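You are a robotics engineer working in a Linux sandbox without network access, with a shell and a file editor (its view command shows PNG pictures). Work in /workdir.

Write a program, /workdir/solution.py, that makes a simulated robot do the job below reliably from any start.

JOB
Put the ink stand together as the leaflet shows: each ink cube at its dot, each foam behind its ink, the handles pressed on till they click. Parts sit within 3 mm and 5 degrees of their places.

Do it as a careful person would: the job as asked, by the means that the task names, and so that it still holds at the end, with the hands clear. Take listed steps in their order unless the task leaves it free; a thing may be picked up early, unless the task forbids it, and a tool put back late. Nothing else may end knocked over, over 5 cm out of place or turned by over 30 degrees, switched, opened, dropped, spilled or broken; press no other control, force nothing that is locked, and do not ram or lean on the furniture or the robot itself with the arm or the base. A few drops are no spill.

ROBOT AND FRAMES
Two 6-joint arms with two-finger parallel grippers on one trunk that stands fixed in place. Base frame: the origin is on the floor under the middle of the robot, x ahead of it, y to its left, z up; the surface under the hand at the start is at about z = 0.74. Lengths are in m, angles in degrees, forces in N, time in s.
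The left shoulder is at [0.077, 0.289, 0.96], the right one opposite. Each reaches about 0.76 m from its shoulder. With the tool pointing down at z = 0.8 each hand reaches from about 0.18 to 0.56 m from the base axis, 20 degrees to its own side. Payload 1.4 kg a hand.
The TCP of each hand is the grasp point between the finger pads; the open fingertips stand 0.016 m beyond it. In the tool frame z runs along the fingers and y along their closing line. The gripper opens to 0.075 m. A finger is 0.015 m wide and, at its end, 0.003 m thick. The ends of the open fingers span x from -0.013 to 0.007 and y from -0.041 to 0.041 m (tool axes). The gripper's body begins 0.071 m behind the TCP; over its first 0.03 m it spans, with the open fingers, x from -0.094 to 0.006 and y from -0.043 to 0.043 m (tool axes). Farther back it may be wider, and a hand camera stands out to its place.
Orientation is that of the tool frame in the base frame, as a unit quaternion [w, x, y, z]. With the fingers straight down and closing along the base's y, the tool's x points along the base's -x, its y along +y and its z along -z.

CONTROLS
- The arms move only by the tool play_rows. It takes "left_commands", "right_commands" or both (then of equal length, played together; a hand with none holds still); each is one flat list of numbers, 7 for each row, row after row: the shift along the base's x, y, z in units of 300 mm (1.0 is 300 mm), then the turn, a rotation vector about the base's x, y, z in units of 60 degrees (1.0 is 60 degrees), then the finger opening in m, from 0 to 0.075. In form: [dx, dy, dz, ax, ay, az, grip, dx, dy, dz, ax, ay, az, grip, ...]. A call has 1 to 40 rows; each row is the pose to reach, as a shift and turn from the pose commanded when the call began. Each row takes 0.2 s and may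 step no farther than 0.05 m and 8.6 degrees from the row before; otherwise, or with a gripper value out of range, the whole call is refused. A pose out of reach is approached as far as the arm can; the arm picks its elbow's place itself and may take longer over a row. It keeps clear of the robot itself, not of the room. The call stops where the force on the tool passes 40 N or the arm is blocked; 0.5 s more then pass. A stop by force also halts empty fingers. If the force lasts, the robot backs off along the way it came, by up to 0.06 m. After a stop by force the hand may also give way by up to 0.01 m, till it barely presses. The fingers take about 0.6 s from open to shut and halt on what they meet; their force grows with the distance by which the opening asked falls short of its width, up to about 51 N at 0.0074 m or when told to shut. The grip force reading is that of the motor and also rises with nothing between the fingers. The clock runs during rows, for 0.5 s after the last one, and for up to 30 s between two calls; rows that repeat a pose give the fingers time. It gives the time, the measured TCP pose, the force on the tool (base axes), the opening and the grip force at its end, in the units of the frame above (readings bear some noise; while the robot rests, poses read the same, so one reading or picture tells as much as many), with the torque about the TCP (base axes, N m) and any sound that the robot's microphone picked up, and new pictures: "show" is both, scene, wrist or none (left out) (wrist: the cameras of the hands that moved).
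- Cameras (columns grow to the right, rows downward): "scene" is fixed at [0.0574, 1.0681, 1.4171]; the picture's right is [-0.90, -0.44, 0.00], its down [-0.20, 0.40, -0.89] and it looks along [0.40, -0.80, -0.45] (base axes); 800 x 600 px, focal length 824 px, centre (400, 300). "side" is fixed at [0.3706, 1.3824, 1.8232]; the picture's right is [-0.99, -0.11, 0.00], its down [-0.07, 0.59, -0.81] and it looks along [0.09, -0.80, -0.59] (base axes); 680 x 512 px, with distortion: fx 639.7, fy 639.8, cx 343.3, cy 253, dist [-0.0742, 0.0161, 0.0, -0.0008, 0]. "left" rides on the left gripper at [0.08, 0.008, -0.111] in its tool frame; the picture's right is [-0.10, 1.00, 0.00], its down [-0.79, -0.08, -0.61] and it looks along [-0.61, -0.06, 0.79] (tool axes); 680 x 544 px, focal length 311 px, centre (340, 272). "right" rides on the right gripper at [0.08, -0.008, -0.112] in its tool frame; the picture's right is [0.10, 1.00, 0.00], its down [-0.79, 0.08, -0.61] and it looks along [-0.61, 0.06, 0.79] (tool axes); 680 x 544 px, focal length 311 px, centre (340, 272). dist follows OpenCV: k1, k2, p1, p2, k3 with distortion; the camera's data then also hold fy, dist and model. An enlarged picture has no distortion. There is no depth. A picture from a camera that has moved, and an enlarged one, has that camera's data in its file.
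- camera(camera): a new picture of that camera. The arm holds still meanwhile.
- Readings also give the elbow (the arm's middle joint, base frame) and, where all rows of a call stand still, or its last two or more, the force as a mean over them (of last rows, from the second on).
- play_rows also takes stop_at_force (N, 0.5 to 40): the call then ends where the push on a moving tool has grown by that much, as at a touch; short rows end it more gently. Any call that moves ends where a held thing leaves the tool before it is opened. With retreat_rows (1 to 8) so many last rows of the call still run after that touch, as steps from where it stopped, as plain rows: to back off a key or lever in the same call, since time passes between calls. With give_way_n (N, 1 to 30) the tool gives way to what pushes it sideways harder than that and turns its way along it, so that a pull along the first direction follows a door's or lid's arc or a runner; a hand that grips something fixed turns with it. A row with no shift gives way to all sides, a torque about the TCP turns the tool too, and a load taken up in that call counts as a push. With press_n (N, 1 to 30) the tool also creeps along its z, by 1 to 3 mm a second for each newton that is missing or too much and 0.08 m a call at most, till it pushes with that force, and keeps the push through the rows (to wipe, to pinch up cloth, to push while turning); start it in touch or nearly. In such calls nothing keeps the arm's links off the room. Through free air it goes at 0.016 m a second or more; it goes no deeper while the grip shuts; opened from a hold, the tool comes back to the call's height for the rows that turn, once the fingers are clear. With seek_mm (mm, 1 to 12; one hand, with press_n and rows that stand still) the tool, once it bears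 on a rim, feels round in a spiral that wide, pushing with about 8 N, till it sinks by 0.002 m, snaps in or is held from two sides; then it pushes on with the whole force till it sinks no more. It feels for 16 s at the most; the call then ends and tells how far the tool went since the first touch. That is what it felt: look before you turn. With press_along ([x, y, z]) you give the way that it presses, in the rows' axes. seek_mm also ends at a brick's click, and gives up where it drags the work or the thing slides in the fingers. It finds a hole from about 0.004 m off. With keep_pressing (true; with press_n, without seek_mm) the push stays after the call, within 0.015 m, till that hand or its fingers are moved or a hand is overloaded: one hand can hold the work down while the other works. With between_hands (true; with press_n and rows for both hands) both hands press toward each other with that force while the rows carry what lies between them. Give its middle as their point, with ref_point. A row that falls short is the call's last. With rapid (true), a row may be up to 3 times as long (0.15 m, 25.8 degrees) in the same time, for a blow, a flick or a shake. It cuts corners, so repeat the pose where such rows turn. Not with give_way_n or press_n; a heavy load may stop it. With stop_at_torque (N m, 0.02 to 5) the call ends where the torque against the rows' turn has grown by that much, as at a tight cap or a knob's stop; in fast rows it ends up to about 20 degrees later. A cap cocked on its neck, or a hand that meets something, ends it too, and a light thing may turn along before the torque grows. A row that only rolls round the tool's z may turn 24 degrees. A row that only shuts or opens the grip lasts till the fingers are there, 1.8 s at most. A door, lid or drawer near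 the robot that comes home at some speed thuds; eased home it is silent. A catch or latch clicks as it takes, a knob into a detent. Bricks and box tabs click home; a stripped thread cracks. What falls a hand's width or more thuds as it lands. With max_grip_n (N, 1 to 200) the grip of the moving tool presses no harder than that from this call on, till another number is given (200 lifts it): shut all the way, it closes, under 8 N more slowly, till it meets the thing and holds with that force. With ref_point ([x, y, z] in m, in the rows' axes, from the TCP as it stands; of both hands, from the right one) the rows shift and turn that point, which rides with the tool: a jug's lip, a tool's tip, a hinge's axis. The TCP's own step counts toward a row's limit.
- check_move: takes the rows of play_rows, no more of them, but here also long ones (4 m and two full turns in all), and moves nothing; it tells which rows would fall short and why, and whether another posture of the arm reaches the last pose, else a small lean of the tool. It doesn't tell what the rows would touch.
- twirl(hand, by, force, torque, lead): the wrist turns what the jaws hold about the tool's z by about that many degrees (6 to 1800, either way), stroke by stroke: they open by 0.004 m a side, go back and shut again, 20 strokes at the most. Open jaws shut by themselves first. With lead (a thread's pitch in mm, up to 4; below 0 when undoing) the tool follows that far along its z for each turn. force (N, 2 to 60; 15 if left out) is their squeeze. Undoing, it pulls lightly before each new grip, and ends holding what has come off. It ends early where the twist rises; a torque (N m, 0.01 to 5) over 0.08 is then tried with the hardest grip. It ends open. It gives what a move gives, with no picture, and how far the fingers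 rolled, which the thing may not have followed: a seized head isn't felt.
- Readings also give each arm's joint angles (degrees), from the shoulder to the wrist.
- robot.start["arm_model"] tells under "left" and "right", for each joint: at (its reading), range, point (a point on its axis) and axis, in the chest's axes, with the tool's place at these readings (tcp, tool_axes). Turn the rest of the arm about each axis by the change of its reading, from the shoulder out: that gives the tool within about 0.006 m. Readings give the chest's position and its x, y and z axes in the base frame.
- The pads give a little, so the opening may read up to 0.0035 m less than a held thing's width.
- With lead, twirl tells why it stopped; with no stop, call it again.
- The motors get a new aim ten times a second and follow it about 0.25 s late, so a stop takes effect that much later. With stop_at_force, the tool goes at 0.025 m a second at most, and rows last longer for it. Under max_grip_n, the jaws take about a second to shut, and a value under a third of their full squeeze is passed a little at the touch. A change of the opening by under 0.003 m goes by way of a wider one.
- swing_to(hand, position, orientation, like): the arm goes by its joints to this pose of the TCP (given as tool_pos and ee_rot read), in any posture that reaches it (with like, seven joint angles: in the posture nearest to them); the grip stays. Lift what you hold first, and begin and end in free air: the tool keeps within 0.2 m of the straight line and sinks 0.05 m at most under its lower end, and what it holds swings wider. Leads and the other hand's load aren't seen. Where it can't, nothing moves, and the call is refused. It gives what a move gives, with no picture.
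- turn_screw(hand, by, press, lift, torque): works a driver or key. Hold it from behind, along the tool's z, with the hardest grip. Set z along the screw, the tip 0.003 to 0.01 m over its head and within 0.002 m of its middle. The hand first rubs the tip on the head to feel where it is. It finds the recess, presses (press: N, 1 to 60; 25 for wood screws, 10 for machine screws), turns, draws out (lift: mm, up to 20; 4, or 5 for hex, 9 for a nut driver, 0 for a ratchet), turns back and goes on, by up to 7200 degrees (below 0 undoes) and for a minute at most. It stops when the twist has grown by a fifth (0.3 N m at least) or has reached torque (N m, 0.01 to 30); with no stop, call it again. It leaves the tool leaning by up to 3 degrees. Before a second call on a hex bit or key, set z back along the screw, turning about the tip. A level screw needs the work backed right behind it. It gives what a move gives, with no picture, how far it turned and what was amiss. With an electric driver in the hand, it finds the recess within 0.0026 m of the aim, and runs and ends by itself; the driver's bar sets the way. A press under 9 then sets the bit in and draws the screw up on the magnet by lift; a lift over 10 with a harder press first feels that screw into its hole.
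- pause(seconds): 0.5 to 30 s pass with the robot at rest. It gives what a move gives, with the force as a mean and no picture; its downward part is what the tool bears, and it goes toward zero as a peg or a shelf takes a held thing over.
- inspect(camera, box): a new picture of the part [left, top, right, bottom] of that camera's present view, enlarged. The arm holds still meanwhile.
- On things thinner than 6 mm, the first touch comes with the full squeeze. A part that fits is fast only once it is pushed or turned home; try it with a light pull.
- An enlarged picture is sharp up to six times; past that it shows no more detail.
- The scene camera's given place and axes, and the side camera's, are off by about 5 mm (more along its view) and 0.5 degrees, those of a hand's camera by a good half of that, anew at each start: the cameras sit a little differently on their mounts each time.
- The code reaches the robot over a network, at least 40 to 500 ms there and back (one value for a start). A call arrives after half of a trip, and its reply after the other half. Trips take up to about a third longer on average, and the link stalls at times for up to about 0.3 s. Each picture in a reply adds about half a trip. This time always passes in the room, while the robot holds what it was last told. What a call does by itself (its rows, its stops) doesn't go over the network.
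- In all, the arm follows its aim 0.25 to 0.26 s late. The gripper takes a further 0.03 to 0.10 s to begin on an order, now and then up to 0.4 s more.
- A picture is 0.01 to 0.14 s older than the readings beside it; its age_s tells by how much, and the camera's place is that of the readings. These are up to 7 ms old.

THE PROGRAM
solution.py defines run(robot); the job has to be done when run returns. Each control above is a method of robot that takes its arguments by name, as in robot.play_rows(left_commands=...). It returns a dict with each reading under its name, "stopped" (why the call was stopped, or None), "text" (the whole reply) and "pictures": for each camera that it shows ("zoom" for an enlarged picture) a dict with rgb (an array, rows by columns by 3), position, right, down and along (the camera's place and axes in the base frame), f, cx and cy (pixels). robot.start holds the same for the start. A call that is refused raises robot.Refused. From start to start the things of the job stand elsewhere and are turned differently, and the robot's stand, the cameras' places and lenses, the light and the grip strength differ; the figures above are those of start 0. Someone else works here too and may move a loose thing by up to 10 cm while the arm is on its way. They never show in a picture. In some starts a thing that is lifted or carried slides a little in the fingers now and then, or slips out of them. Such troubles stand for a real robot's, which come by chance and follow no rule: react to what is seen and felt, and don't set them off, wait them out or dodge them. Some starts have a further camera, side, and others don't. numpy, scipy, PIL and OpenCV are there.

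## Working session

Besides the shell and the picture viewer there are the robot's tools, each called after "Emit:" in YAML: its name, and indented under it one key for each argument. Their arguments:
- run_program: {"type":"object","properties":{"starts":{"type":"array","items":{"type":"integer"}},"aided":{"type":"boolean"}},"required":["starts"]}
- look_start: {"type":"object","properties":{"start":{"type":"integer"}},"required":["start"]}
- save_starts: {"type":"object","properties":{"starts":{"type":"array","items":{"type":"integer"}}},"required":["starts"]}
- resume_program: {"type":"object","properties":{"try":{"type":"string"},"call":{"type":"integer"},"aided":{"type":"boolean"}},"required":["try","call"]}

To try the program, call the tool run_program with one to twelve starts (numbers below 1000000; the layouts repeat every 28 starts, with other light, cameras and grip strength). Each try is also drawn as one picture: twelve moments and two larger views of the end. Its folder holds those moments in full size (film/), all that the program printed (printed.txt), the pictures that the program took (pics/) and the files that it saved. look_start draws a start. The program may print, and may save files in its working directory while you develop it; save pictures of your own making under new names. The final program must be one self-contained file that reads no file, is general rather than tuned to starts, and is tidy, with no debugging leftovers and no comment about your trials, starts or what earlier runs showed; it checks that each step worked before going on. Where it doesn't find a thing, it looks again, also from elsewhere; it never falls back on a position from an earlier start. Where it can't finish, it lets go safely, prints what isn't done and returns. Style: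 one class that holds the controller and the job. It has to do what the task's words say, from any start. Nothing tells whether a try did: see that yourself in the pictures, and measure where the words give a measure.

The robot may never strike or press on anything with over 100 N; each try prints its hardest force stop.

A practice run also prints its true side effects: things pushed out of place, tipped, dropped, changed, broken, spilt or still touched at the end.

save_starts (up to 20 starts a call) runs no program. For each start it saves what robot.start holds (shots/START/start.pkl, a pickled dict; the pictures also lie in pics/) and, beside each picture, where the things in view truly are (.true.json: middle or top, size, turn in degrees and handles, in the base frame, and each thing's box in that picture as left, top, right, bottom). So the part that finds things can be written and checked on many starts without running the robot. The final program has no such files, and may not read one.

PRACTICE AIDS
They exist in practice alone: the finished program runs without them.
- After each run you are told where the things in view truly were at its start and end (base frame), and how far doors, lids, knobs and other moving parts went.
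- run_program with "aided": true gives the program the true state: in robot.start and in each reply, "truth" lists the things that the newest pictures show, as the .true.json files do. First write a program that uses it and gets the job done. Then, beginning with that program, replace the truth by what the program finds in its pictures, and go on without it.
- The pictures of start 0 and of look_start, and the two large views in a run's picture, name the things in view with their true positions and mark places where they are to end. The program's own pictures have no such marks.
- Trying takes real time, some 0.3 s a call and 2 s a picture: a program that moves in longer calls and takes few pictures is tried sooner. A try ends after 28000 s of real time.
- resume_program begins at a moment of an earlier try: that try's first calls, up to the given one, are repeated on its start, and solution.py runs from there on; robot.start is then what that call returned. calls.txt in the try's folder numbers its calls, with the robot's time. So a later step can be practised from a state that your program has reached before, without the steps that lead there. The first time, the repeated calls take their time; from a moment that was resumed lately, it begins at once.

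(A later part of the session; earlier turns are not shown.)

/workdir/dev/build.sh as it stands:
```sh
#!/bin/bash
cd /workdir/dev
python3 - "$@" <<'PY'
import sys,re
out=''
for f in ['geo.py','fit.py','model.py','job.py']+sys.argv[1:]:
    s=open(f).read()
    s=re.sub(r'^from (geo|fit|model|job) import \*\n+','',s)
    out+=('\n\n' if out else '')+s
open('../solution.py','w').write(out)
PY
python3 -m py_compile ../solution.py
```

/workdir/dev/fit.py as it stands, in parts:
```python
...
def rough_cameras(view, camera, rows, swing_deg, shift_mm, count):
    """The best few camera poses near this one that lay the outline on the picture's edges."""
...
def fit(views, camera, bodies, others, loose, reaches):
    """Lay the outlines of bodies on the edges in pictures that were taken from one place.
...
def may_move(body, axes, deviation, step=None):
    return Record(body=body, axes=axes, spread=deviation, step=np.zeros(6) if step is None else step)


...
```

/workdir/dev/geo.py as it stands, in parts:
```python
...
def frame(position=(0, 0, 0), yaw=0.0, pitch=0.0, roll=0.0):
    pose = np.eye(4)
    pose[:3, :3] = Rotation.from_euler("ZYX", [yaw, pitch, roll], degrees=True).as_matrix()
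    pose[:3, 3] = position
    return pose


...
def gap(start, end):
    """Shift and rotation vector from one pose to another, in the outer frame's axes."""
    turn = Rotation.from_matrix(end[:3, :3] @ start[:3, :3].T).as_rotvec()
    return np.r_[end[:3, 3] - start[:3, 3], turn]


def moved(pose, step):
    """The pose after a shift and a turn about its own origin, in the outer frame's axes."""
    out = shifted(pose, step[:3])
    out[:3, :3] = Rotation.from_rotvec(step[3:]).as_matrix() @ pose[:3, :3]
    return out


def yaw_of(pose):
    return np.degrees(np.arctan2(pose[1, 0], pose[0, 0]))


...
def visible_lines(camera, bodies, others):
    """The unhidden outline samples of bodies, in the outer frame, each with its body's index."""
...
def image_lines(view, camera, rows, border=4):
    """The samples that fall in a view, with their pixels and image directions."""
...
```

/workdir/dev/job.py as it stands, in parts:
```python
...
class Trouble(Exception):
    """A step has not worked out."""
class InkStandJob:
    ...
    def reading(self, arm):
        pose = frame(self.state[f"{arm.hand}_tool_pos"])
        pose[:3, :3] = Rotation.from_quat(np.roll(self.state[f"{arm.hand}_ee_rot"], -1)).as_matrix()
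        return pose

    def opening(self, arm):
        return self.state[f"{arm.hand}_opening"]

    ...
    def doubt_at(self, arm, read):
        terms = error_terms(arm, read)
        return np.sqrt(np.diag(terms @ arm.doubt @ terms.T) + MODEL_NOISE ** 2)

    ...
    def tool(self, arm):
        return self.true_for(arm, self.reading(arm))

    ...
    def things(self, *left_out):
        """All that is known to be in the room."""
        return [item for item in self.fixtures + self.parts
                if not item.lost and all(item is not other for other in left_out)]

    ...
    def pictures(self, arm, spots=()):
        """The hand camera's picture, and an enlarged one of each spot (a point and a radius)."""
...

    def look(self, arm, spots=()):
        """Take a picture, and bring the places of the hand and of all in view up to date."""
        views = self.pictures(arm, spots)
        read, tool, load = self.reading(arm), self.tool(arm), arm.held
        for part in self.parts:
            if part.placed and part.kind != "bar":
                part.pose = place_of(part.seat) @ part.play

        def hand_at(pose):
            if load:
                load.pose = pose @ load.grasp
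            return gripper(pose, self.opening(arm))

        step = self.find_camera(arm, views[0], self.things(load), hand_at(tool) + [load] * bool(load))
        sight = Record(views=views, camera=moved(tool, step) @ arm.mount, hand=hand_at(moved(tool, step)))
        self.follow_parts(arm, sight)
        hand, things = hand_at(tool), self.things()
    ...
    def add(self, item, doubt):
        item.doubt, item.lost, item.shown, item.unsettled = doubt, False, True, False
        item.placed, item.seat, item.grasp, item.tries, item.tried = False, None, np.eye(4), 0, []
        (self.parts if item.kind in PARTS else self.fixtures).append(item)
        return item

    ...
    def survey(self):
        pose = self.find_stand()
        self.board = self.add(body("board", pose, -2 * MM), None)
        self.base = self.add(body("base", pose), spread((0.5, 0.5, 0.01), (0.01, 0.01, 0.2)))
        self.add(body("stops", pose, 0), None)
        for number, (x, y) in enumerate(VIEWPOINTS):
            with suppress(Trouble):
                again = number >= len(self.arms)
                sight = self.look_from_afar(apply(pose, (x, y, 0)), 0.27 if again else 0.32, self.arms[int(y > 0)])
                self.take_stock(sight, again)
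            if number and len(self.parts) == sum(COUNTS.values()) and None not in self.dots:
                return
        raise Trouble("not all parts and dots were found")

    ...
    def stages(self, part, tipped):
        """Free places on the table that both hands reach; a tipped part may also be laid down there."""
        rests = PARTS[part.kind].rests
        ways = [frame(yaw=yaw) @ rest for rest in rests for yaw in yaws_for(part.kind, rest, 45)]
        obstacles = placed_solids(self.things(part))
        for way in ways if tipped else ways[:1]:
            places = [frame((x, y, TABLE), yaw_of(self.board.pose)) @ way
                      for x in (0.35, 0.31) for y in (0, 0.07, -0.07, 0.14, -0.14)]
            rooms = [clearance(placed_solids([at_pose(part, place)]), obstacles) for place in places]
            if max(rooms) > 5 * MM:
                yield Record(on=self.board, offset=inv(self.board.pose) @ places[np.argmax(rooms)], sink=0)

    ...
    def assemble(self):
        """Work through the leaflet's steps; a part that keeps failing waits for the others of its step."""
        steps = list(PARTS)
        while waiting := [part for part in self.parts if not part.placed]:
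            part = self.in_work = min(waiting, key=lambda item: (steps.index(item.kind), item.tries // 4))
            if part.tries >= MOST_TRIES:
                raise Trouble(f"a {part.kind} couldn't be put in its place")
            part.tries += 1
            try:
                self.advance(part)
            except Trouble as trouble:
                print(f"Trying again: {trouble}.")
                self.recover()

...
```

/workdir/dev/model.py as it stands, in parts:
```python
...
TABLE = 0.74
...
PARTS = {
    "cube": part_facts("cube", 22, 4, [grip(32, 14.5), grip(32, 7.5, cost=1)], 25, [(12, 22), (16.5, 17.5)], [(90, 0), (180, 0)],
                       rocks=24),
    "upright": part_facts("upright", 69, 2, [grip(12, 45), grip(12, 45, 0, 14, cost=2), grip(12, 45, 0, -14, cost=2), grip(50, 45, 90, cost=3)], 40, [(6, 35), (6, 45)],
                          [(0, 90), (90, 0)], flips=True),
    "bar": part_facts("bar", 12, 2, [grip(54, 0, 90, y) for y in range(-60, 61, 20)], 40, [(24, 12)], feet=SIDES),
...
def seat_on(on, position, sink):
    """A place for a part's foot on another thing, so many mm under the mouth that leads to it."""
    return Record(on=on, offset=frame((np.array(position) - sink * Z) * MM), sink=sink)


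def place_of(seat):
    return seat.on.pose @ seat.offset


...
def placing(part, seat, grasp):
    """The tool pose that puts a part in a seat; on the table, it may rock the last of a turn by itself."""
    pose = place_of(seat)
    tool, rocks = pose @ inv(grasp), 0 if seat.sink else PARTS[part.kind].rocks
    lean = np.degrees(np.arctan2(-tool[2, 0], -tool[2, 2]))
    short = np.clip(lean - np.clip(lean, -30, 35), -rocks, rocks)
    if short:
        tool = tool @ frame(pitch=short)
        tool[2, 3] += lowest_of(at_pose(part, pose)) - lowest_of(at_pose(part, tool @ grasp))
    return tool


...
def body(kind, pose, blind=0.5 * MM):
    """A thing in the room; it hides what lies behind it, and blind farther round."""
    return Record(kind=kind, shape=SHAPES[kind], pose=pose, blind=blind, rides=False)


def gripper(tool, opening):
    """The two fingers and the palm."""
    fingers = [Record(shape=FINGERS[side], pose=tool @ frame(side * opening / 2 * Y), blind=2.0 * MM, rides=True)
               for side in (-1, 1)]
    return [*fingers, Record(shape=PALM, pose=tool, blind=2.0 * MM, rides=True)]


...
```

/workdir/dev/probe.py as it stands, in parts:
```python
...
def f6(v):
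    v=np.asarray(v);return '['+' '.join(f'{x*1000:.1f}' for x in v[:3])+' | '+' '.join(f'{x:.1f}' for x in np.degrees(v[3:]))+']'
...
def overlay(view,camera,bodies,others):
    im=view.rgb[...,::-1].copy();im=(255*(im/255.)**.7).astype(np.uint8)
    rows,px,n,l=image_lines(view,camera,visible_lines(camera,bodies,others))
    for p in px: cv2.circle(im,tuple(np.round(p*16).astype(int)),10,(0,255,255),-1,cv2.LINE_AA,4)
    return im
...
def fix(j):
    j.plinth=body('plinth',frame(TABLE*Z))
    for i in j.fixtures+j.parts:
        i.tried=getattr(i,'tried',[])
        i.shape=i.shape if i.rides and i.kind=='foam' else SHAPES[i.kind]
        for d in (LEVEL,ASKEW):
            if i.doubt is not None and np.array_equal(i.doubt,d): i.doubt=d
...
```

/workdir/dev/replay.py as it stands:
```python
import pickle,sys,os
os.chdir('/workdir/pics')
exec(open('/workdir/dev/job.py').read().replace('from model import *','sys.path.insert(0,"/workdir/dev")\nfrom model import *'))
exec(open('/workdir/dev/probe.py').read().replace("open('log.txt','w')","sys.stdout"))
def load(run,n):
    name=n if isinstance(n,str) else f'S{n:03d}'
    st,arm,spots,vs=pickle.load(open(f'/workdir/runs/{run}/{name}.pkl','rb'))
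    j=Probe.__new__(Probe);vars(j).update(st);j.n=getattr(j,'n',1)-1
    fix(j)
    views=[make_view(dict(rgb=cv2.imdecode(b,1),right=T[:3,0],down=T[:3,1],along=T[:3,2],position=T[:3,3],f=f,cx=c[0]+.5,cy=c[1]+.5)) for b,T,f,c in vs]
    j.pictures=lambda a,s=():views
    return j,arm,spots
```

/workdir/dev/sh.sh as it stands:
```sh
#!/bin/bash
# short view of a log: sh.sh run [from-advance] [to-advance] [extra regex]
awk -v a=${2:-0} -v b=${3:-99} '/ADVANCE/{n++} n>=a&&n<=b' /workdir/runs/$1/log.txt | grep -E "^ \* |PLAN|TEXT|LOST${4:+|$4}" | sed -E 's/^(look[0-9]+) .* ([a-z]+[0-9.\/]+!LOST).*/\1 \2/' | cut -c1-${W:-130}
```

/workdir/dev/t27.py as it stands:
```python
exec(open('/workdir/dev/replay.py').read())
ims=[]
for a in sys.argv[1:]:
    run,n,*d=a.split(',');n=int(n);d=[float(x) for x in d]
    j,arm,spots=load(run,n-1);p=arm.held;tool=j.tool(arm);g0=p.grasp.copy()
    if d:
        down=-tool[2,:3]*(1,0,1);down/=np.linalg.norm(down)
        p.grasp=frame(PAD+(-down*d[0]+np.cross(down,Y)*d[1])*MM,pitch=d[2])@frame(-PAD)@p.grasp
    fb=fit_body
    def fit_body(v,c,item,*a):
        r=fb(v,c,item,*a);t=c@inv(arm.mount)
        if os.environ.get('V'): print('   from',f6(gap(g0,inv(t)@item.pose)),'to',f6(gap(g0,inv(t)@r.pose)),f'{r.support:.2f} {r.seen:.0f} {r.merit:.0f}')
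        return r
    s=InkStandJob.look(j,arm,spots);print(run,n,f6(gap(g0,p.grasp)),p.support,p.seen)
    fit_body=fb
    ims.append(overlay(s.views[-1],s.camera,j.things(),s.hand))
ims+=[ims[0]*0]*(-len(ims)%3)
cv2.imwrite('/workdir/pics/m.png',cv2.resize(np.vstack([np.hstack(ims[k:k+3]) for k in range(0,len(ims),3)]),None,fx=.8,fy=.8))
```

```bash
cd /workdir/dev; cat > t31.py <<'EOF'
exec(open('/workdir/dev/replay.py').read())
ims=[]
for a in sys.argv[1:]:
    run,n=a.split(',');n=int(n)
    j,arm,spots=load(run,n);v=j.pictures(arm)[0];tool=j.tool(arm);load_=arm.held
    if load_: load_.pose=tool@load_.grasp
    hand=gripper(tool,j.opening(arm))+[load_]*bool(load_);cam=tool@arm.mount
    r=fit([v],cam,j.things(load_),hand,[may_move(None,frame(tool[:3,3]),j.doubt_at(arm,j.reading(arm)))],(6,4,3,2))
    print(a,arm.hand,f6(j.doubt_at(arm,j.reading(arm))),f6(gap(cam,r.camera)),[(i.kind[:3],round(s),round(u,2)) for i,s,u in zip(j.things(load_),r.seen,r.support) if s>3])
    ims.append(overlay(v,cam,j.things(),hand[:3]))
ims+=[ims[0]*0]*(-len(ims)%3)
cv2.imwrite('/workdir/pics/m.png',cv2.resize(np.vstack([np.hstack(ims[k:k+3]) for k in range(0,len(ims),3)]),None,fx=.75,fy=.75))
EOF
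grep -n -B3 "doesn't show the stand" ../runs/023_start25/log.txt | grep -E "look[0-9]+ #|TROUBLE" | cut -c1-60 | head -n 30; ls ../runs/023_start25/L*_0.jpg | sed 's/.*L0*\([0-9]*\)_0.jpg/\1/' | awk 'NR>1&&$1!=p+1{for(i=p+1;i<$1;i++)printf i" "}{p=$1}'
```

```text
1091: * TROUBLE the right camera doesn't show the stand
1121: * TROUBLE the right camera doesn't show the stand
1129: * TROUBLE the right camera doesn't show the stand
1137: * TROUBLE the right camera doesn't show the stand
1155: * TROUBLE the left camera doesn't show the stand
1158: * TROUBLE the right camera doesn't show the stand
1161: * TROUBLE the left camera doesn't show the stand
1163: * TROUBLE the left camera doesn't show the stand
1171: * TROUBLE the right camera doesn't show the stand
1197: * TROUBLE the right camera doesn't show the stand
1232: * TROUBLE the right camera doesn't show the stand
1253: * TROUBLE the left camera doesn't show the stand
1261: * TROUBLE the left camera doesn't show the stand
1335: * TROUBLE the left camera doesn't show the stand
1343: * TROUBLE the right camera doesn't show the stand
1345: * TROUBLE the right camera doesn't show the stand
1369: * TROUBLE the right camera doesn't show the stand
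1371: * TROUBLE the right camera doesn't show the stand
1374: * TROUBLE the left camera doesn't show the stand
1382: * TROUBLE the left camera doesn't show the stand
1389: * TROUBLE the right camera doesn't show the stand
1392: * TROUBLE the left camera doesn't show the stand
180 185 186 187 189 190 191 192 194 200 206 209 210 221 222 223 227 228 229 231 233 234 
```

```bash
cd /workdir/dev; python3 t31.py 023_start25,179 023_start25,184 023_start25,188 023_start25,199 023_start25,208 023_start25,221
```

```text
023_start25,179 right [0.9 1.0 0.9 | 0.2 0.2 0.2] [0.0 -0.2 -0.6 | -0.1 -0.1 0.0] [('boa', 53, np.float64(0.02)), ('bas', 89, np.float64(0.77)), ('sto', 89, np.float64(0.6)), ('cub', 4, np.float64(1.0)), ('cub', 33, np.float64(0.65)), ('cub', 32, np.float64(0.64)), ('bar', 74, np.float64(0.64)), ('dau', 52, np.float64(0.46))]
023_start25,184 right [0.8 0.8 0.8 | 0.2 0.2 0.2] [0.1 -0.2 -0.2 | -0.0 -0.0 -0.0] [('boa', 59, np.float64(0.07)), ('sto', 4, np.float64(0.18)), ('bar', 198, np.float64(0.7)), ('foa', 25, np.float64(0.96)), ('foa', 24, np.float64(0.92)), ('dau', 50, np.float64(0.76)), ('han', 9, np.float64(0.56))]
023_start25,188 right [0.8 0.9 0.9 | 0.2 0.2 0.2] [-0.7 -0.5 0.3 | -0.1 0.4 0.1] [('boa', 54, np.float64(0.94)), ('bar', 108, np.float64(0.18)), ('foa', 22, np.float64(0.13)), ('foa', 40, np.float64(0.15)), ('han', 7, np.float64(0.05))]
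023_start25,199 right [0.9 0.9 0.8 | 0.2 0.2 0.2] [0.2 0.0 -0.3 | -0.1 0.0 0.1] [('boa', 31, np.float64(0.25)), ('bas', 130, np.float64(0.78)), ('sto', 82, np.float64(0.48)), ('cub', 5, np.float64(0.6)), ('cub', 53, np.float64(0.53)), ('cub', 31, np.float64(0.42)), ('upr', 24, np.float64(0.8)), ('bar', 38, np.float64(0.93)), ('dau', 29, np.float64(0.94))]
023_start25,208 right [0.8 0.9 0.9 | 0.2 0.2 0.2] [-0.3 0.3 0.3 | -0.1 0.0 -0.2] [('boa', 43, np.float64(1.0)), ('bas', 104, np.float64(0.31)), ('sto', 54, np.float64(0.79)), ('cub', 39, np.float64(0.36)), ('cub', 30, np.float64(0.35)), ('bar', 48, np.float64(0.6)), ('foa', 3, np.float64(0.0)), ('foa', 7, np.float64(0.49)), ('han', 41, np.float64(0.29))]
023_start25,221 left [1.0 1.0 0.9 | 0.2 0.2 0.2] [1.5 0.1 0.2 | 0.1 0.1 -0.1] [('boa', 13, np.float64(1.0)), ('bas', 95, np.float64(0.12)), ('cub', 37, np.float64(0.08)), ('upr', 24, np.float64(0.24)), ('bar', 38, np.float64(0.1)), ('foa', 14, np.float64(0.12)), ('han', 49, np.float64(0.9))]
```

View /workdir/pics/m.png

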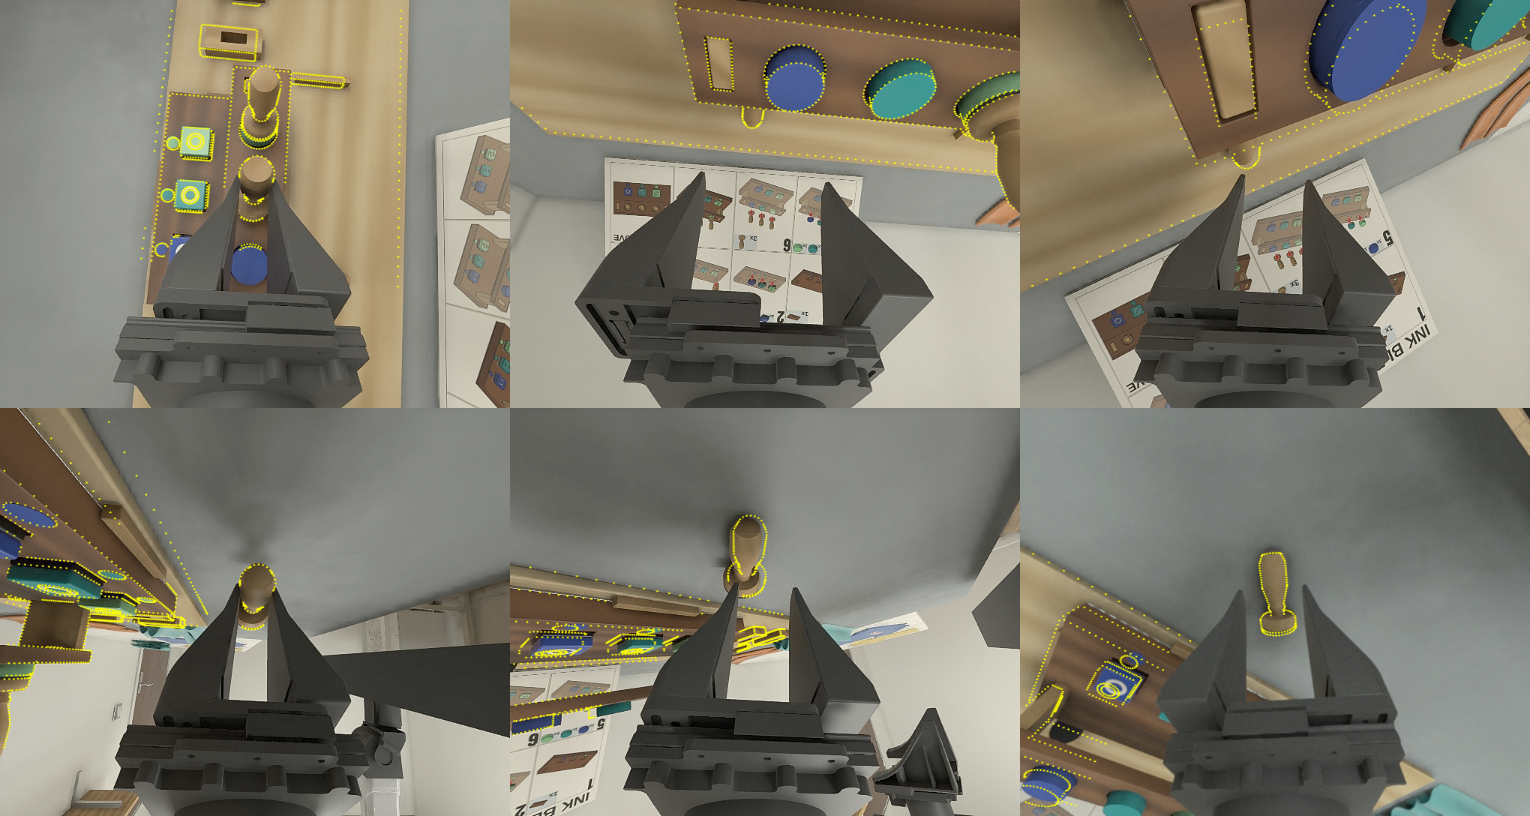

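```bash
cd /workdir/dev; cat > t32.py <<'EOF'
exec(open('/workdir/dev/replay.py').read())
import glob
for run in sys.argv[1:]:
    fs=sorted(glob.glob(f'/workdir/runs/{run}/S*.pkl'));print(run)
    for f in fs[2::max(1,len(fs)//14)]:
        st=pickle.load(open(f,'rb'))[0];T=st.get('truth',[]);T=T['things'] if isinstance(T,dict) else T
        tr={t['name']:(t['centre'],t.get('turn',t.get('yaw'))) for t in T if t['name'] in('ink stand base',) or 'board' in t['name']}
        print('  ',f[-8:-4],f6(gap(st['board'].pose,st['base'].pose)),tr)
EOF
python3 t32.py 023_start25 020_start17 020_start20
```

```text
023_start25
   S002 [-0.1 -0.1 -0.0 | -0.0 0.0 -0.0] {'ink stand base': ([0.492, -0.005, 0.76], -90.0), 'ink project board': ([0.565, -0.005, 0.751], -90.0)}
   S019 [-0.6 -0.4 -0.0 | -0.0 0.0 0.1] {'ink stand base': ([0.492, -0.005, 0.76], -90.0), 'ink project board': ([0.565, -0.005, 0.751], -90.0)}
   S036 [-0.2 -0.6 -0.0 | -0.0 -0.0 0.1] {'ink stand base': ([0.492, -0.005, 0.76], -90.0), 'ink project board': ([0.565, -0.005, 0.751], -90.0)}
   S053 [0.4 0.5 -0.0 | -0.0 0.0 -0.1] {'ink stand base': ([0.492, -0.005, 0.76], -90.0), 'ink project board': ([0.565, -0.005, 0.751], -90.0)}
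   S070 [-0.1 -0.5 -0.0 | -0.0 -0.0 -0.1] {'ink stand base': ([0.492, -0.005, 0.76], -90.0), 'ink project board': ([0.565, -0.005, 0.751], -90.0)}
   S087 [-0.4 -0.3 -0.0 | -0.0 -0.0 0.1] {'ink stand base': ([0.492, -0.005, 0.76], -90.0), 'ink project board': ([0.565, -0.005, 0.751], -90.0)}
   S104 [0.1 -0.0 -0.0 | -0.0 -0.0 -0.1] {'ink stand base': ([0.492, -0.005, 0.76], -90.0), 'ink project board': ([0.565, -0.005, 0.751], -90.0)}
   S121 [-0.3 -0.2 -0.0 | 0.0 -0.0 0.1] {'ink project board': ([0.565, -0.005, 0.751], -90.0), 'ink stand base': ([0.492, -0.005, 0.76], -90.0)}
   S138 [1.2 -0.9 -0.0 | 0.0 0.0 0.0] {'ink stand base': ([0.492, -0.005, 0.76], -90.0), 'ink project board': ([0.565, -0.005, 0.751], -90.0)}
   S155 [3.9 -1.7 -0.0 | 0.0 0.0 0.6] {'ink stand base': ([0.492, -0.005, 0.76], -90.0), 'ink project board': ([0.565, -0.005, 0.751], -90.0)}
   S172 [5.9 -2.3 -0.0 | 0.0 0.0 1.1] {'ink stand base': ([0.492, -0.005, 0.76], -90.0), 'ink project board': ([0.565, -0.005, 0.751], -90.0)}
   S189 [8.5 -3.2 -0.0 | 0.0 0.0 0.1] {'ink stand base': ([0.492, -0.005, 0.76], -90.0), 'ink project board': ([0.565, -0.005, 0.751], -90.0)}
   S206 [6.6 -4.8 -0.0 | 0.0 0.0 -0.5] {'ink stand base': ([0.492, -0.005, 0.76], -90.0), 'ink project board': ([0.565, -0.005, 0.751], -90.0)}
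   S223 [6.6 -4.8 -0.0 | 0.0 0.0 -0.5] {'ink stand base': ([0.492, -0.005, 0.76], -90.0), 'ink project board': ([0.565, -0.005, 0.751], -90.0)}
   S240 [6.7 -4.3 -0.0 | 0.0 0.0 -0.3] {'ink stand base': ([0.492, -0.005, 0.76], -90.0), 'ink project board': ([0.565, -0.005, 0.751], -90.0)}
020_start17
   S002 [-1.2 0.2 -0.0 | 0.0 0.0 0.0] {'ink stand base': ([0.492, 0.045, 0.76], -90.0), 'ink project board': ([0.565, 0.045, 0.751], -90.0)}
   S008 [-1.8 0.4 -0.0 | 0.0 0.0 -0.0] {'ink stand base': ([0.492, 0.045, 0.76], -90.0), 'ink project board': ([0.565, 0.045, 0.751], -90.0)}
   S014 [-2.1 0.0 -0.0 | 0.0 0.0 -0.0] {'ink stand base': ([0.492, 0.045, 0.76], -90.0), 'ink project board': ([0.565, 0.045, 0.751], -90.0)}
   S020 [-1.8 -0.3 -0.0 | 0.0 0.0 0.2] {'ink stand base': ([0.492, 0.045, 0.76], -90.0), 'ink project board': ([0.565, 0.045, 0.751], -90.0)}
   S026 [-0.7 0.1 -0.0 | -0.0 0.0 -0.2] {'ink stand base': ([0.492, 0.045, 0.76], -90.0), 'ink project board': ([0.565, 0.045, 0.751], -90.0)}
   S032 [-0.4 -0.1 -0.0 | -0.0 0.0 -0.1] {'ink stand base': ([0.492, 0.045, 0.76], -90.0), 'ink project board': ([0.565, 0.045, 0.751], -90.0)}
   S038 [-0.5 0.3 -0.0 | -0.0 0.0 -0.1] {'ink project board': ([0.565, 0.045, 0.751], -90.0), 'ink stand base': ([0.492, 0.045, 0.76], -90.0)}
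   S044 [1.3 0.6 -0.0 | -0.0 0.0 -0.1] {'ink stand base': ([0.492, 0.045, 0.76], -90.0), 'ink project board': ([0.565, 0.045, 0.751], -90.0)}
   S050 [1.0 0.2 -0.0 | -0.0 0.0 -0.3] {'ink stand base': ([0.492, 0.045, 0.76], -90.0), 'ink project board': ([0.565, 0.045, 0.751], -90.0)}
   S056 [0.3 -0.0 -0.0 | -0.0 0.0 -0.0] {'ink stand base': ([0.492, 0.045, 0.76], -90.0), 'ink project board': ([0.565, 0.045, 0.751], -90.0)}
   S062 [-0.6 -0.2 -0.0 | -0.0 0.0 -0.1] {'ink stand base': ([0.492, 0.045, 0.76], -90.0), 'ink project board': ([0.565, 0.045, 0.751], -90.0)}
   S068 [-0.8 0.1 -0.0 | -0.0 0.0 -0.1] {'ink stand base': ([0.492, 0.045, 0.76], -90.0), 'ink project board': ([0.565, 0.045, 0.751], -90.0)}
   S074 [-1.0 -0.2 -0.0 | -0.0 0.0 0.0] {'ink stand base': ([0.492, 0.045, 0.76], -90.0), 'ink project board': ([0.565, 0.045, 0.751], -90.0)}
   S080 [-0.8 -0.5 -0.0 | -0.0 0.0 -0.0] {'ink project board': ([0.565, 0.045, 0.751], -90.0), 'ink stand base': ([0.492, 0.045, 0.76], -90.0)}
   S086 [-1.0 -0.4 -0.0 | -0.0 0.0 -0.0] {'ink stand base': ([0.492, 0.045, 0.76], -90.0), 'ink project board': ([0.565, 0.045, 0.751], -90.0)}
   S092 [-0.5 -0.5 -0.0 | -0.0 0.0 -0.1] {'ink stand base': ([0.492, 0.045, 0.76], -90.0), 'ink project board': ([0.565, 0.045, 0.751], -90.0)}
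020_start20
   S002 [-0.4 0.1 -0.0 | 0.0 0.0 0.1] {'ink stand base': ([0.492, 0.045, 0.76], -90.0), 'ink project board': ([0.565, 0.045, 0.751], -90.0)}
   S009 [-1.8 0.4 -0.0 | -0.0 -0.0 -0.0] {'ink stand base': ([0.492, 0.045, 0.76], -90.0), 'ink project board': ([0.565, 0.045, 0.751], -90.0)}
   S016 [-0.5 -0.3 -0.0 | -0.0 -0.0 -0.1] {'ink stand base': ([0.492, 0.045, 0.76], -90.0), 'ink project board': ([0.565, 0.045, 0.751], -90.0)}
   S023 [-0.8 -0.2 -0.0 | -0.0 -0.0 -0.1] {'ink stand base': ([0.492, 0.045, 0.76], -90.0), 'ink project board': ([0.565, 0.045, 0.751], -90.0)}
   S030 [-0.7 -0.2 -0.0 | -0.0 -0.0 -0.1] {'ink stand base': ([0.492, 0.045, 0.76], -90.0), 'ink project board': ([0.565, 0.045, 0.751], -90.0)}
   S037 [-0.5 0.0 -0.0 | -0.0 -0.0 -0.0] {'ink stand base': ([0.492, 0.045, 0.76], -90.0), 'ink project board': ([0.565, 0.045, 0.751], -90.0)}
   S044 [0.1 0.5 -0.0 | -0.0 -0.0 -0.1] {'ink stand base': ([0.492, 0.045, 0.76], -90.0), 'ink project board': ([0.565, 0.045, 0.751], -90.0)}
   S051 [0.5 0.8 -0.0 | -0.0 -0.0 -0.3] {'ink stand base': ([0.492, 0.045, 0.76], -90.0), 'ink project board': ([0.565, 0.045, 0.751], -90.0)}
   S058 [-0.0 0.0 -0.0 | -0.0 -0.0 -0.0] {'ink stand base': ([0.492, 0.045, 0.76], -90.0), 'ink project board': ([0.565, 0.045, 0.751], -90.0)}
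   S065 [-0.1 -0.5 -0.0 | -0.0 -0.0 -0.0] {'ink stand base': ([0.492, 0.045, 0.76], -90.0), 'ink project board': ([0.565, 0.045, 0.751], -90.0)}
   S072 [-0.4 -0.6 -0.0 | -0.0 -0.0 -0.2] {'ink stand base': ([0.492, 0.045, 0.76], -90.0), 'ink project board': ([0.565, 0.045, 0.751], -90.0)}
   S079 [-0.3 -0.3 -0.0 | -0.0 -0.0 -0.1] {'ink stand base': ([0.492, 0.045, 0.76], -90.0), 'ink project board': ([0.565, 0.045, 0.751], -90.0)}
   S086 [-0.2 -0.6 -0.0 | -0.0 -0.0 -0.1] {'ink project board': ([0.565, 0.045, 0.751], -90.0), 'ink stand base': ([0.492, 0.045, 0.76], -90.0)}
   S093 [-0.2 -0.3 -0.0 | -0.0 -0.0 -0.1] {'ink project board': ([0.565, 0.045, 0.751], -90.0), 'ink stand base': ([0.492, 0.045, 0.76], -90.0)}
   S100 [-0.2 -0.6 -0.0 | -0.0 -0.0 -0.0] {'ink stand base': ([0.492, 0.045, 0.76], -90.0), 'ink project board': ([0.565, 0.045, 0.751], -90.0)}
```

```bash
cd /workdir/dev; W=140 ./sh.sh 023_start25 1 99 | grep -v "heard: snap" | awk '/DROP handle/{f=1} f' | grep -v "^look" | head -n 62
```

```text
 * DROP handle row 14 (529.0 53.6 855.8 | 0.0 -0.4 -0.1)
 * TROUBLE dropped on purpose
 * end handle NOT PLACED [59.7 -248.6 -69.7 | 0.0 0.8 -30.5] 0.90 cpu=2
 * TROUBLE the handle doesn't show in the hand
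 * BIG moved handle [-7.6 -6.1 0.0 | -0.0 0.0 0.0] (349.9 -1.7 740.0 | -30.0 -0.0 -0.0) look96
PLAN handle left cost 1.00 yaw -0 lean 25 -> yaw 1 lean 25 w 20  (349.9 -1.7 740.0 | -0.0 0.0 -0.0)
 * pressed dauber [0.8 1.4 0.4 | -0.0 0.3 0.2] True
 * end dauber placed [1.1 1.3 0.0 | 0.0 -0.0 0.1] 0.79 cpu=4
PLAN handle right cost 1.52 yaw -0 lean 30 -> yaw 30 lean 30 w 20  (598.9 -249.7 749.0 | -30.0 0.0 -0.0)
   TEXT 460 heard: thud
 * DROP handle row 12 (536.0 -20.7 855.2 | -2.1 -0.3 -0.0)
 * TROUBLE dropped on purpose
 * end handle NOT PLACED [71.0 -244.6 -71.2 | -0.6 -0.1 -30.1] 0.91 cpu=1
 * search handle found looks 108-113 cpu=77  (581.7 -90.0 764.8 | -179.7 84.2 180.0)
 * TROUBLE no hand can take the handle where it lies
 * end handle NOT PLACED [55.6 -85.4 -73.1 | -0.3 95.8 -0.0] 0.91 cpu=78
 * search handle found looks 115-115 cpu=6  (581.9 -90.8 764.8 | -179.2 84.2 -179.9)
 * TROUBLE no hand can take the handle where it lies
 * end handle NOT PLACED [55.7 -86.0 -73.1 | -0.6 95.8 0.3] 0.87 cpu=6
 * search handle found looks 117-117 cpu=7  (581.9 -91.3 764.8 | -178.8 84.2 -179.8)
 * TROUBLE no hand can take the handle where it lies
 * end handle NOT PLACED [55.7 -86.2 -73.1 | -0.8 95.8 0.5] 0.91 cpu=7
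PLAN handle right cost 1.52 yaw -0 lean 30 -> yaw 30 lean 30 w 20  (599.0 -317.4 749.0 | -30.0 0.0 -0.0)
 * DROP handle row 19 (527.1 -6.4 855.5 | 0.2 0.1 -0.0)
 * TROUBLE dropped on purpose
 * end handle NOT PLACED [70.3 -312.1 -69.2 | -0.4 -0.4 -30.0] 0.94 cpu=1
 * search handle found looks 122-122 cpu=21 ASKEW (462.4 -5.1 799.5 | 162.7 71.2 -108.9)
PLAN handle left cost 1.32 yaw -91 lean 10 -> yaw -93 lean 9 w 20 STAGE (462.3 -5.2 799.8 | 162.8 71.2 -108.8)
 * BIG moved handle [-4.9 -0.2 -0.0 | 0.0 -0.1 1.2] (344.3 30.7 755.8 | 90.0 84.2 178.8) look128
 * end handle NOT PLACED [-182.6 35.5 -82.1 | 72.5 74.3 -65.8] 0.97 cpu=31
PLAN handle right cost 4.23 yaw 91 lean 40 -> yaw -90 lean -56 w 20  (344.3 30.7 755.8 | -178.8 0.1 -95.8)
 * pressed handle [-0.0 -10.5 7.5 | -11.6 0.1 -0.3] False
 * pressed handle [-0.1 -9.4 7.7 | -11.9 -0.1 0.1] False
 * pressed handle [0.8 -8.5 7.8 | -10.9 0.0 -0.0] False
 * pressed handle [-0.8 -11.3 7.1 | -11.8 -0.0 0.1] False
 * pressed handle [0.6 -10.4 6.3 | -12.1 -0.1 0.2] False
 * pressed handle [0.6 -7.9 6.3 | -12.2 -0.1 0.1] False
 * pressed handle [-2.0 -12.6 7.6 | -11.8 0.0 -0.0] False
 * TROUBLE the handle didn't go into its place
 * end handle NOT PLACED [-2.0 -12.6 7.6 | -11.8 0.0 -0.0] 0.80 cpu=28
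PLAN handle right cost 6.23 yaw 48 lean 40 -> yaw -89 lean -56 w 20  (330.0 24.1 755.8 | 138.1 -14.8 -96.0)
 * pressed handle [0.7 -10.9 8.0 | -12.0 -0.1 0.5] False
 * TROUBLE the right camera doesn't show the stand
 * end handle NOT PLACED [0.1 -10.4 7.2 | -12.0 -0.2 0.6] 0.85 cpu=16
 * BIG moved handle [5.0 2.5 0.0 | 0.0 -0.2 1.6] (353.0 32.0 755.8 | -176.9 -14.8 -96.0) look182
 * search handle found looks 183-183 cpu=6  (573.1 -90.9 778.8 | 177.7 84.2 -179.7)
PLAN handle right cost 2.84 yaw -4 lean 30 -> yaw 93 lean 29 w 20 STAGE (573.4 -90.9 778.8 | 93.1 44.8 98.2)
 * TROUBLE the right camera doesn't show the stand
 * end handle NOT PLACED [38.9 -83.0 -59.1 | 39.7 89.1 32.0] 0.60 cpu=15
PLAN handle right cost 3.34 yaw -4 lean 30 -> yaw 93 lean 29 w 20 STAGE (573.4 -90.9 778.8 | 93.1 44.8 98.2)
 * TROUBLE the right camera doesn't show the stand
 * end handle NOT PLACED [38.9 -83.0 -59.1 | 39.7 89.1 32.0] 0.60 cpu=8
PLAN handle right cost 3.66 yaw -6 lean 20 -> yaw 93 lean 20 w 20 STAGE (573.4 -90.9 778.8 | 90.6 29.9 96.7)
 * TROUBLE the right camera doesn't show the stand
 * end handle NOT PLACED [38.9 -83.0 -59.1 | 51.8 84.4 43.1] 0.60 cpu=8
PLAN handle right cost 4.16 yaw -6 lean 20 -> yaw 93 lean 20 w 20 STAGE (573.4 -90.9 778.8 | 90.6 29.9 96.7)
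 * TROUBLE the handle isn't where it was
 * end handle NOT PLACED [39.7 -83.2 -59.1 | 51.8 84.4 43.1] 0.10 cpu=8
 * TROUBLE the left camera doesn't show the stand
 * TROUBLE the right camera doesn't show the stand
 * TROUBLE the left camera doesn't show the stand
 * TROUBLE the left camera doesn't show the stand
```

```bash
cd /workdir/dev; cp job.py job_v4.py; cp model.py model_v4.py; python3 - <<'EOF'
s=open('model.py').read()
s=s.replace("0 if seat.sink else PARTS[part.kind].rocks","0 if seat is part.seat else PARTS[part.kind].rocks")
open('model.py','w').write(s)
s=open('job.py').read()
s=s.replace("""        for part in self.parts:
            if part.placed and part.kind != "bar":
                part.pose = place_of(part.seat) @ part.play

        def hand_at""","""        self.reseat()

        def hand_at""")
s=s.replace("""    def look(self, arm, spots=()):
""","""    def reseat(self):
        \"\"\"Draw what is seated back toward where it was put; only the base and the bar have room to wander.\"\"\"
        for item in self.things():
            if item.placed:
                home = place_of(item.seat) @ item.play
                item.pose = moved(home, 0.8 * (item.kind in ("base", "bar")) * gap(home, item.pose))

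    def look(self, arm, spots=()):
""")
s=s.replace("""        self.add(body("stops", pose, 0), None)
""","""        self.base.placed, self.base.seat = True, seat_on(self.board, (0, 0, 0), 0)
        self.add(body("stops", pose, 0), None)
""")
s=s.replace("""        item.placed, item.seat, item.grasp, item.tries, item.tried = False, None, np.eye(4), 0, []
""","""        item.placed, item.seat, item.play, item.grasp = False, None, np.eye(4), np.eye(4)
        item.tries, item.tried = 0, []
""")
s=s.replace("""        for way in ways if tipped else ways[:1]:
            places = [frame((x, y, TABLE), yaw_of(self.board.pose)) @ way
                      for x in (0.35, 0.31) for y in (0, 0.07, -0.07, 0.14, -0.14)]
""","""        for way, depths in itertools.product(ways, [(0.35,), (0.31,)]) if tipped else [(ways[0], (0.35, 0.31))]:
            places = [frame((x, y, TABLE), yaw_of(self.board.pose)) @ way
                      for x in depths for y in (0, 0.07, -0.07, 0.14, -0.14)]
""")
s=s.replace("""raise Trouble(f"a {part.kind} couldn't be put in its place")""","""raise Trouble(f"the {part.kind} couldn't be put in its place")""")
open('job.py','w').write(s)
s=open('probe.py').read()
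s=s.replace("""    for i in j.fixtures+j.parts:
        i.tried""","""    if j.base and not j.base.placed: j.base.placed,j.base.seat,j.base.play=True,seat_on(j.board,(0,0,0),0),np.eye(4)
    for i in j.fixtures+j.parts:
        i.tried""")
open('probe.py','w').write(s)
EOF
grep -n "def find_camera" -A22 job.py; export OMP_NUM_THREADS=1; (python3 t23.py 020_start17 upright 12 1 > ../reg/r1.log 2>&1 &  python3 t23.py 020_start17 handle 12 1 > ../reg/r2.log 2>&1; wait); cat ../reg/r1.log ../reg/r2.log
```

```text
217:    def find_camera(self, arm, view, things, hand):
218-        """Where the hand truly is, as a step from where it is thought to be."""
219-        tool, doubt = self.tool(arm), self.doubt_at(arm, self.reading(arm))
220-        camera, axes = tool @ arm.mount, frame(tool[:3, 3])
221-
222-        def refined(guess, reaches):
223-            loose = may_move(None, axes, doubt, gap(tool, guess @ inv(arm.mount)))
224-            result = fit([view], camera, things, hand, [loose], reaches)
225-            return np.sum(result.support * result.seen) / max(result.seen.sum(), 40), loose.step
226-
227-        found = [refined(camera, (6, 4, 3, 2))]
228-        if found[0][0] < 0.7:
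229-            swing = np.clip(3 * np.degrees(doubt[3:].max()), 2.4, 9.6)
230-            shifts = (-24, -12, 0, 12, 24) if doubt[:3].max() > 8 * MM else (-5, 0, 5)
231-            guesses = rough_cameras(view, camera, visible_lines(camera, things, hand), swing, shifts, 4)
232-            found += [refined(guess, (8, 5, 3, 2)) for guess in guesses]
233-        support, step = max(found, key=lambda entry: entry[0])
234-        if support < 0.5:
235-            raise Trouble(f"the {arm.hand} camera doesn't show the stand")
236-        return step
237-
238-    def reseat(self):
239-        """Draw what is seated back toward where it was put; only the base and the bar have room to wander."""
rest2 rel [ 49. -37.  25.] yaw 91 t=9  [l 8.4 -89/50>44/-40] [r 0.8 44/20>-1/20]
rest2 rel [  5. 204.  17.] yaw -132 t=9  [l 9.7 48/50>44/-40] [l 0.3 44/10>-1/10]
rest1 rel [ -59. -164.  -16.] yaw -80 t=4  [r 10.8 10/45>-91/-45]
rest1 rel [ 11. 326. -16.] yaw 100 t=0  INF
rest1 rel [ 55. -95.   6.] yaw -158 t=4  [l 10.6 -68/45>89/-45] [r 0.6 -1/20>-1/20]
rest1 rel [30. 83.  6.] yaw -177 t=4  [l 9.9 -87/45>89/-45]
rest2 rel [39. 81. 25.] yaw 151 t=9  [l 8.2 -29/50>44/-40] [r 0.8 44/20>-1/20]
rest2 rel [ 54. 166.   3.] yaw -86 t=9  [l 8.4 -86/50>44/-40] [l 0.3 44/10>-1/10]
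rest2 rel [43. 65. 25.] yaw -57 t=9  [l 8.4 -57/50>44/-40] [r 0.8 44/20>-1/20]
rest2 rel [-20. 211.  17.] yaw 170 t=9  [l 8.2 -10/50>44/-40] [l 0.3 44/10>-1/10]
rest2 rel [ 21. -69.  25.] yaw 68 t=9  [r 8.5 68/50>-46/-40] [r 0.8 -46/20>-1/20]
rest2 rel [-22. 152.   3.] yaw -132 t=18  [l 0.5 48/5>44/5] [l 8.3 44/50>44/-40] [l 0.3 44/10>-1/10]
upright 11 of 12
rest1 rel [141. -90.  -9.] yaw 41 t=0  INF
rest1 rel [ 64. -38.  13.] yaw -158 t=12  [r 7.1 21/40>-61/-44] [l 1.0 -1/25>-16/25]
rest1 rel [  19. -173.   -9.] yaw 122 t=38  [r 0.6 -58/0>-43/1] [l 3.8 -46/40>74/-44] [r 1.3 -1/25>29/25]
rest1 rel [ 70. -53.  13.] yaw 115 t=0  INF
rest1 rel [  65. -192.   -9.] yaw -10 t=38  [r 0.9 -10/15>86/14] [l 4.0 -91/40>74/-44] [l 1.0 -1/25>-16/25]
rest1 rel [  91. -232.   -9.] yaw 121 t=39  [r 2.2 -58/0>-43/1] [l 3.8 -46/40>74/-44] [r 1.3 -1/25>29/25]
rest1 rel [ 133. -149.   -9.] yaw 32 t=35  [r 2.6 32/35>88/35] [l 3.9 -91/40>59/-44] [l 0.6 -1/20>-1/20]
rest1 rel [ 139. -249.   -9.] yaw 139 t=16  [r 7.5 -40/35>-76/-49] [l 1.2 44/25>-16/25]
rest1 rel [ 129. -317.   -9.] yaw -66 t=36  [r 2.5 -68/10>86/9] [l 4.0 -91/40>74/-44] [r 1.3 -1/25>29/25]
rest1 rel [ -6. -81.  13.] yaw 81 t=0  INF
rest1 rel [  98. -191.   -9.] yaw -92 t=14  [r 5.8 86/40>-76/-44] [l 1.0 -1/25>-16/25]
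rest1 rel [  66. -241.   -9.] yaw 71 t=30  [r 1.2 71/10>86/9] [l 4.0 -91/40>74/-44] [r 1.3 -1/25>29/25]
handle 9 of 12
```

```bash
cd /workdir/dev; python3 - <<'EOF'
s=open('job.py').read()
s=s.replace("""        camera, axes = tool @ arm.mount, frame(tool[:3, 3])

        def refined""","""        camera, axes = tool @ arm.mount, frame(tool[:3, 3])
        lines = visible_lines(camera, things, hand)
        if len(image_lines(view, camera, lines)[0]) < 30:
            return np.zeros(6)

        def refined""")
s=s.replace("rough_cameras(view, camera, visible_lines(camera, things, hand), swing, shifts, 4)","rough_cameras(view, camera, lines, swing, shifts, 4)")
s=s.replace('''"""Where the hand truly is, as a step from where it is thought to be."""''','''"""Where the hand truly is, as a step from where it is thought to be; none if too little is in view."""''')
open('job.py','w').write(s)
EOF
python3 t27.py 020_start17,29 020_start17,80; ./build.sh probe.py
```

```text
020_start17 29 [1.5 0.2 -2.1 | -0.3 4.0 0.1] 0.7817065886174863 123.04491479248837
Traceback (most recent call last):
  File "/workdir/dev/t27.py", line 5, in <module>
    j,arm,spots=load(run,n-1);p=arm.held;tool=j.tool(arm);g0=p.grasp.copy()
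                                                             ^^^^^^^
AttributeError: 'NoneType' object has no attribute 'grasp'
```

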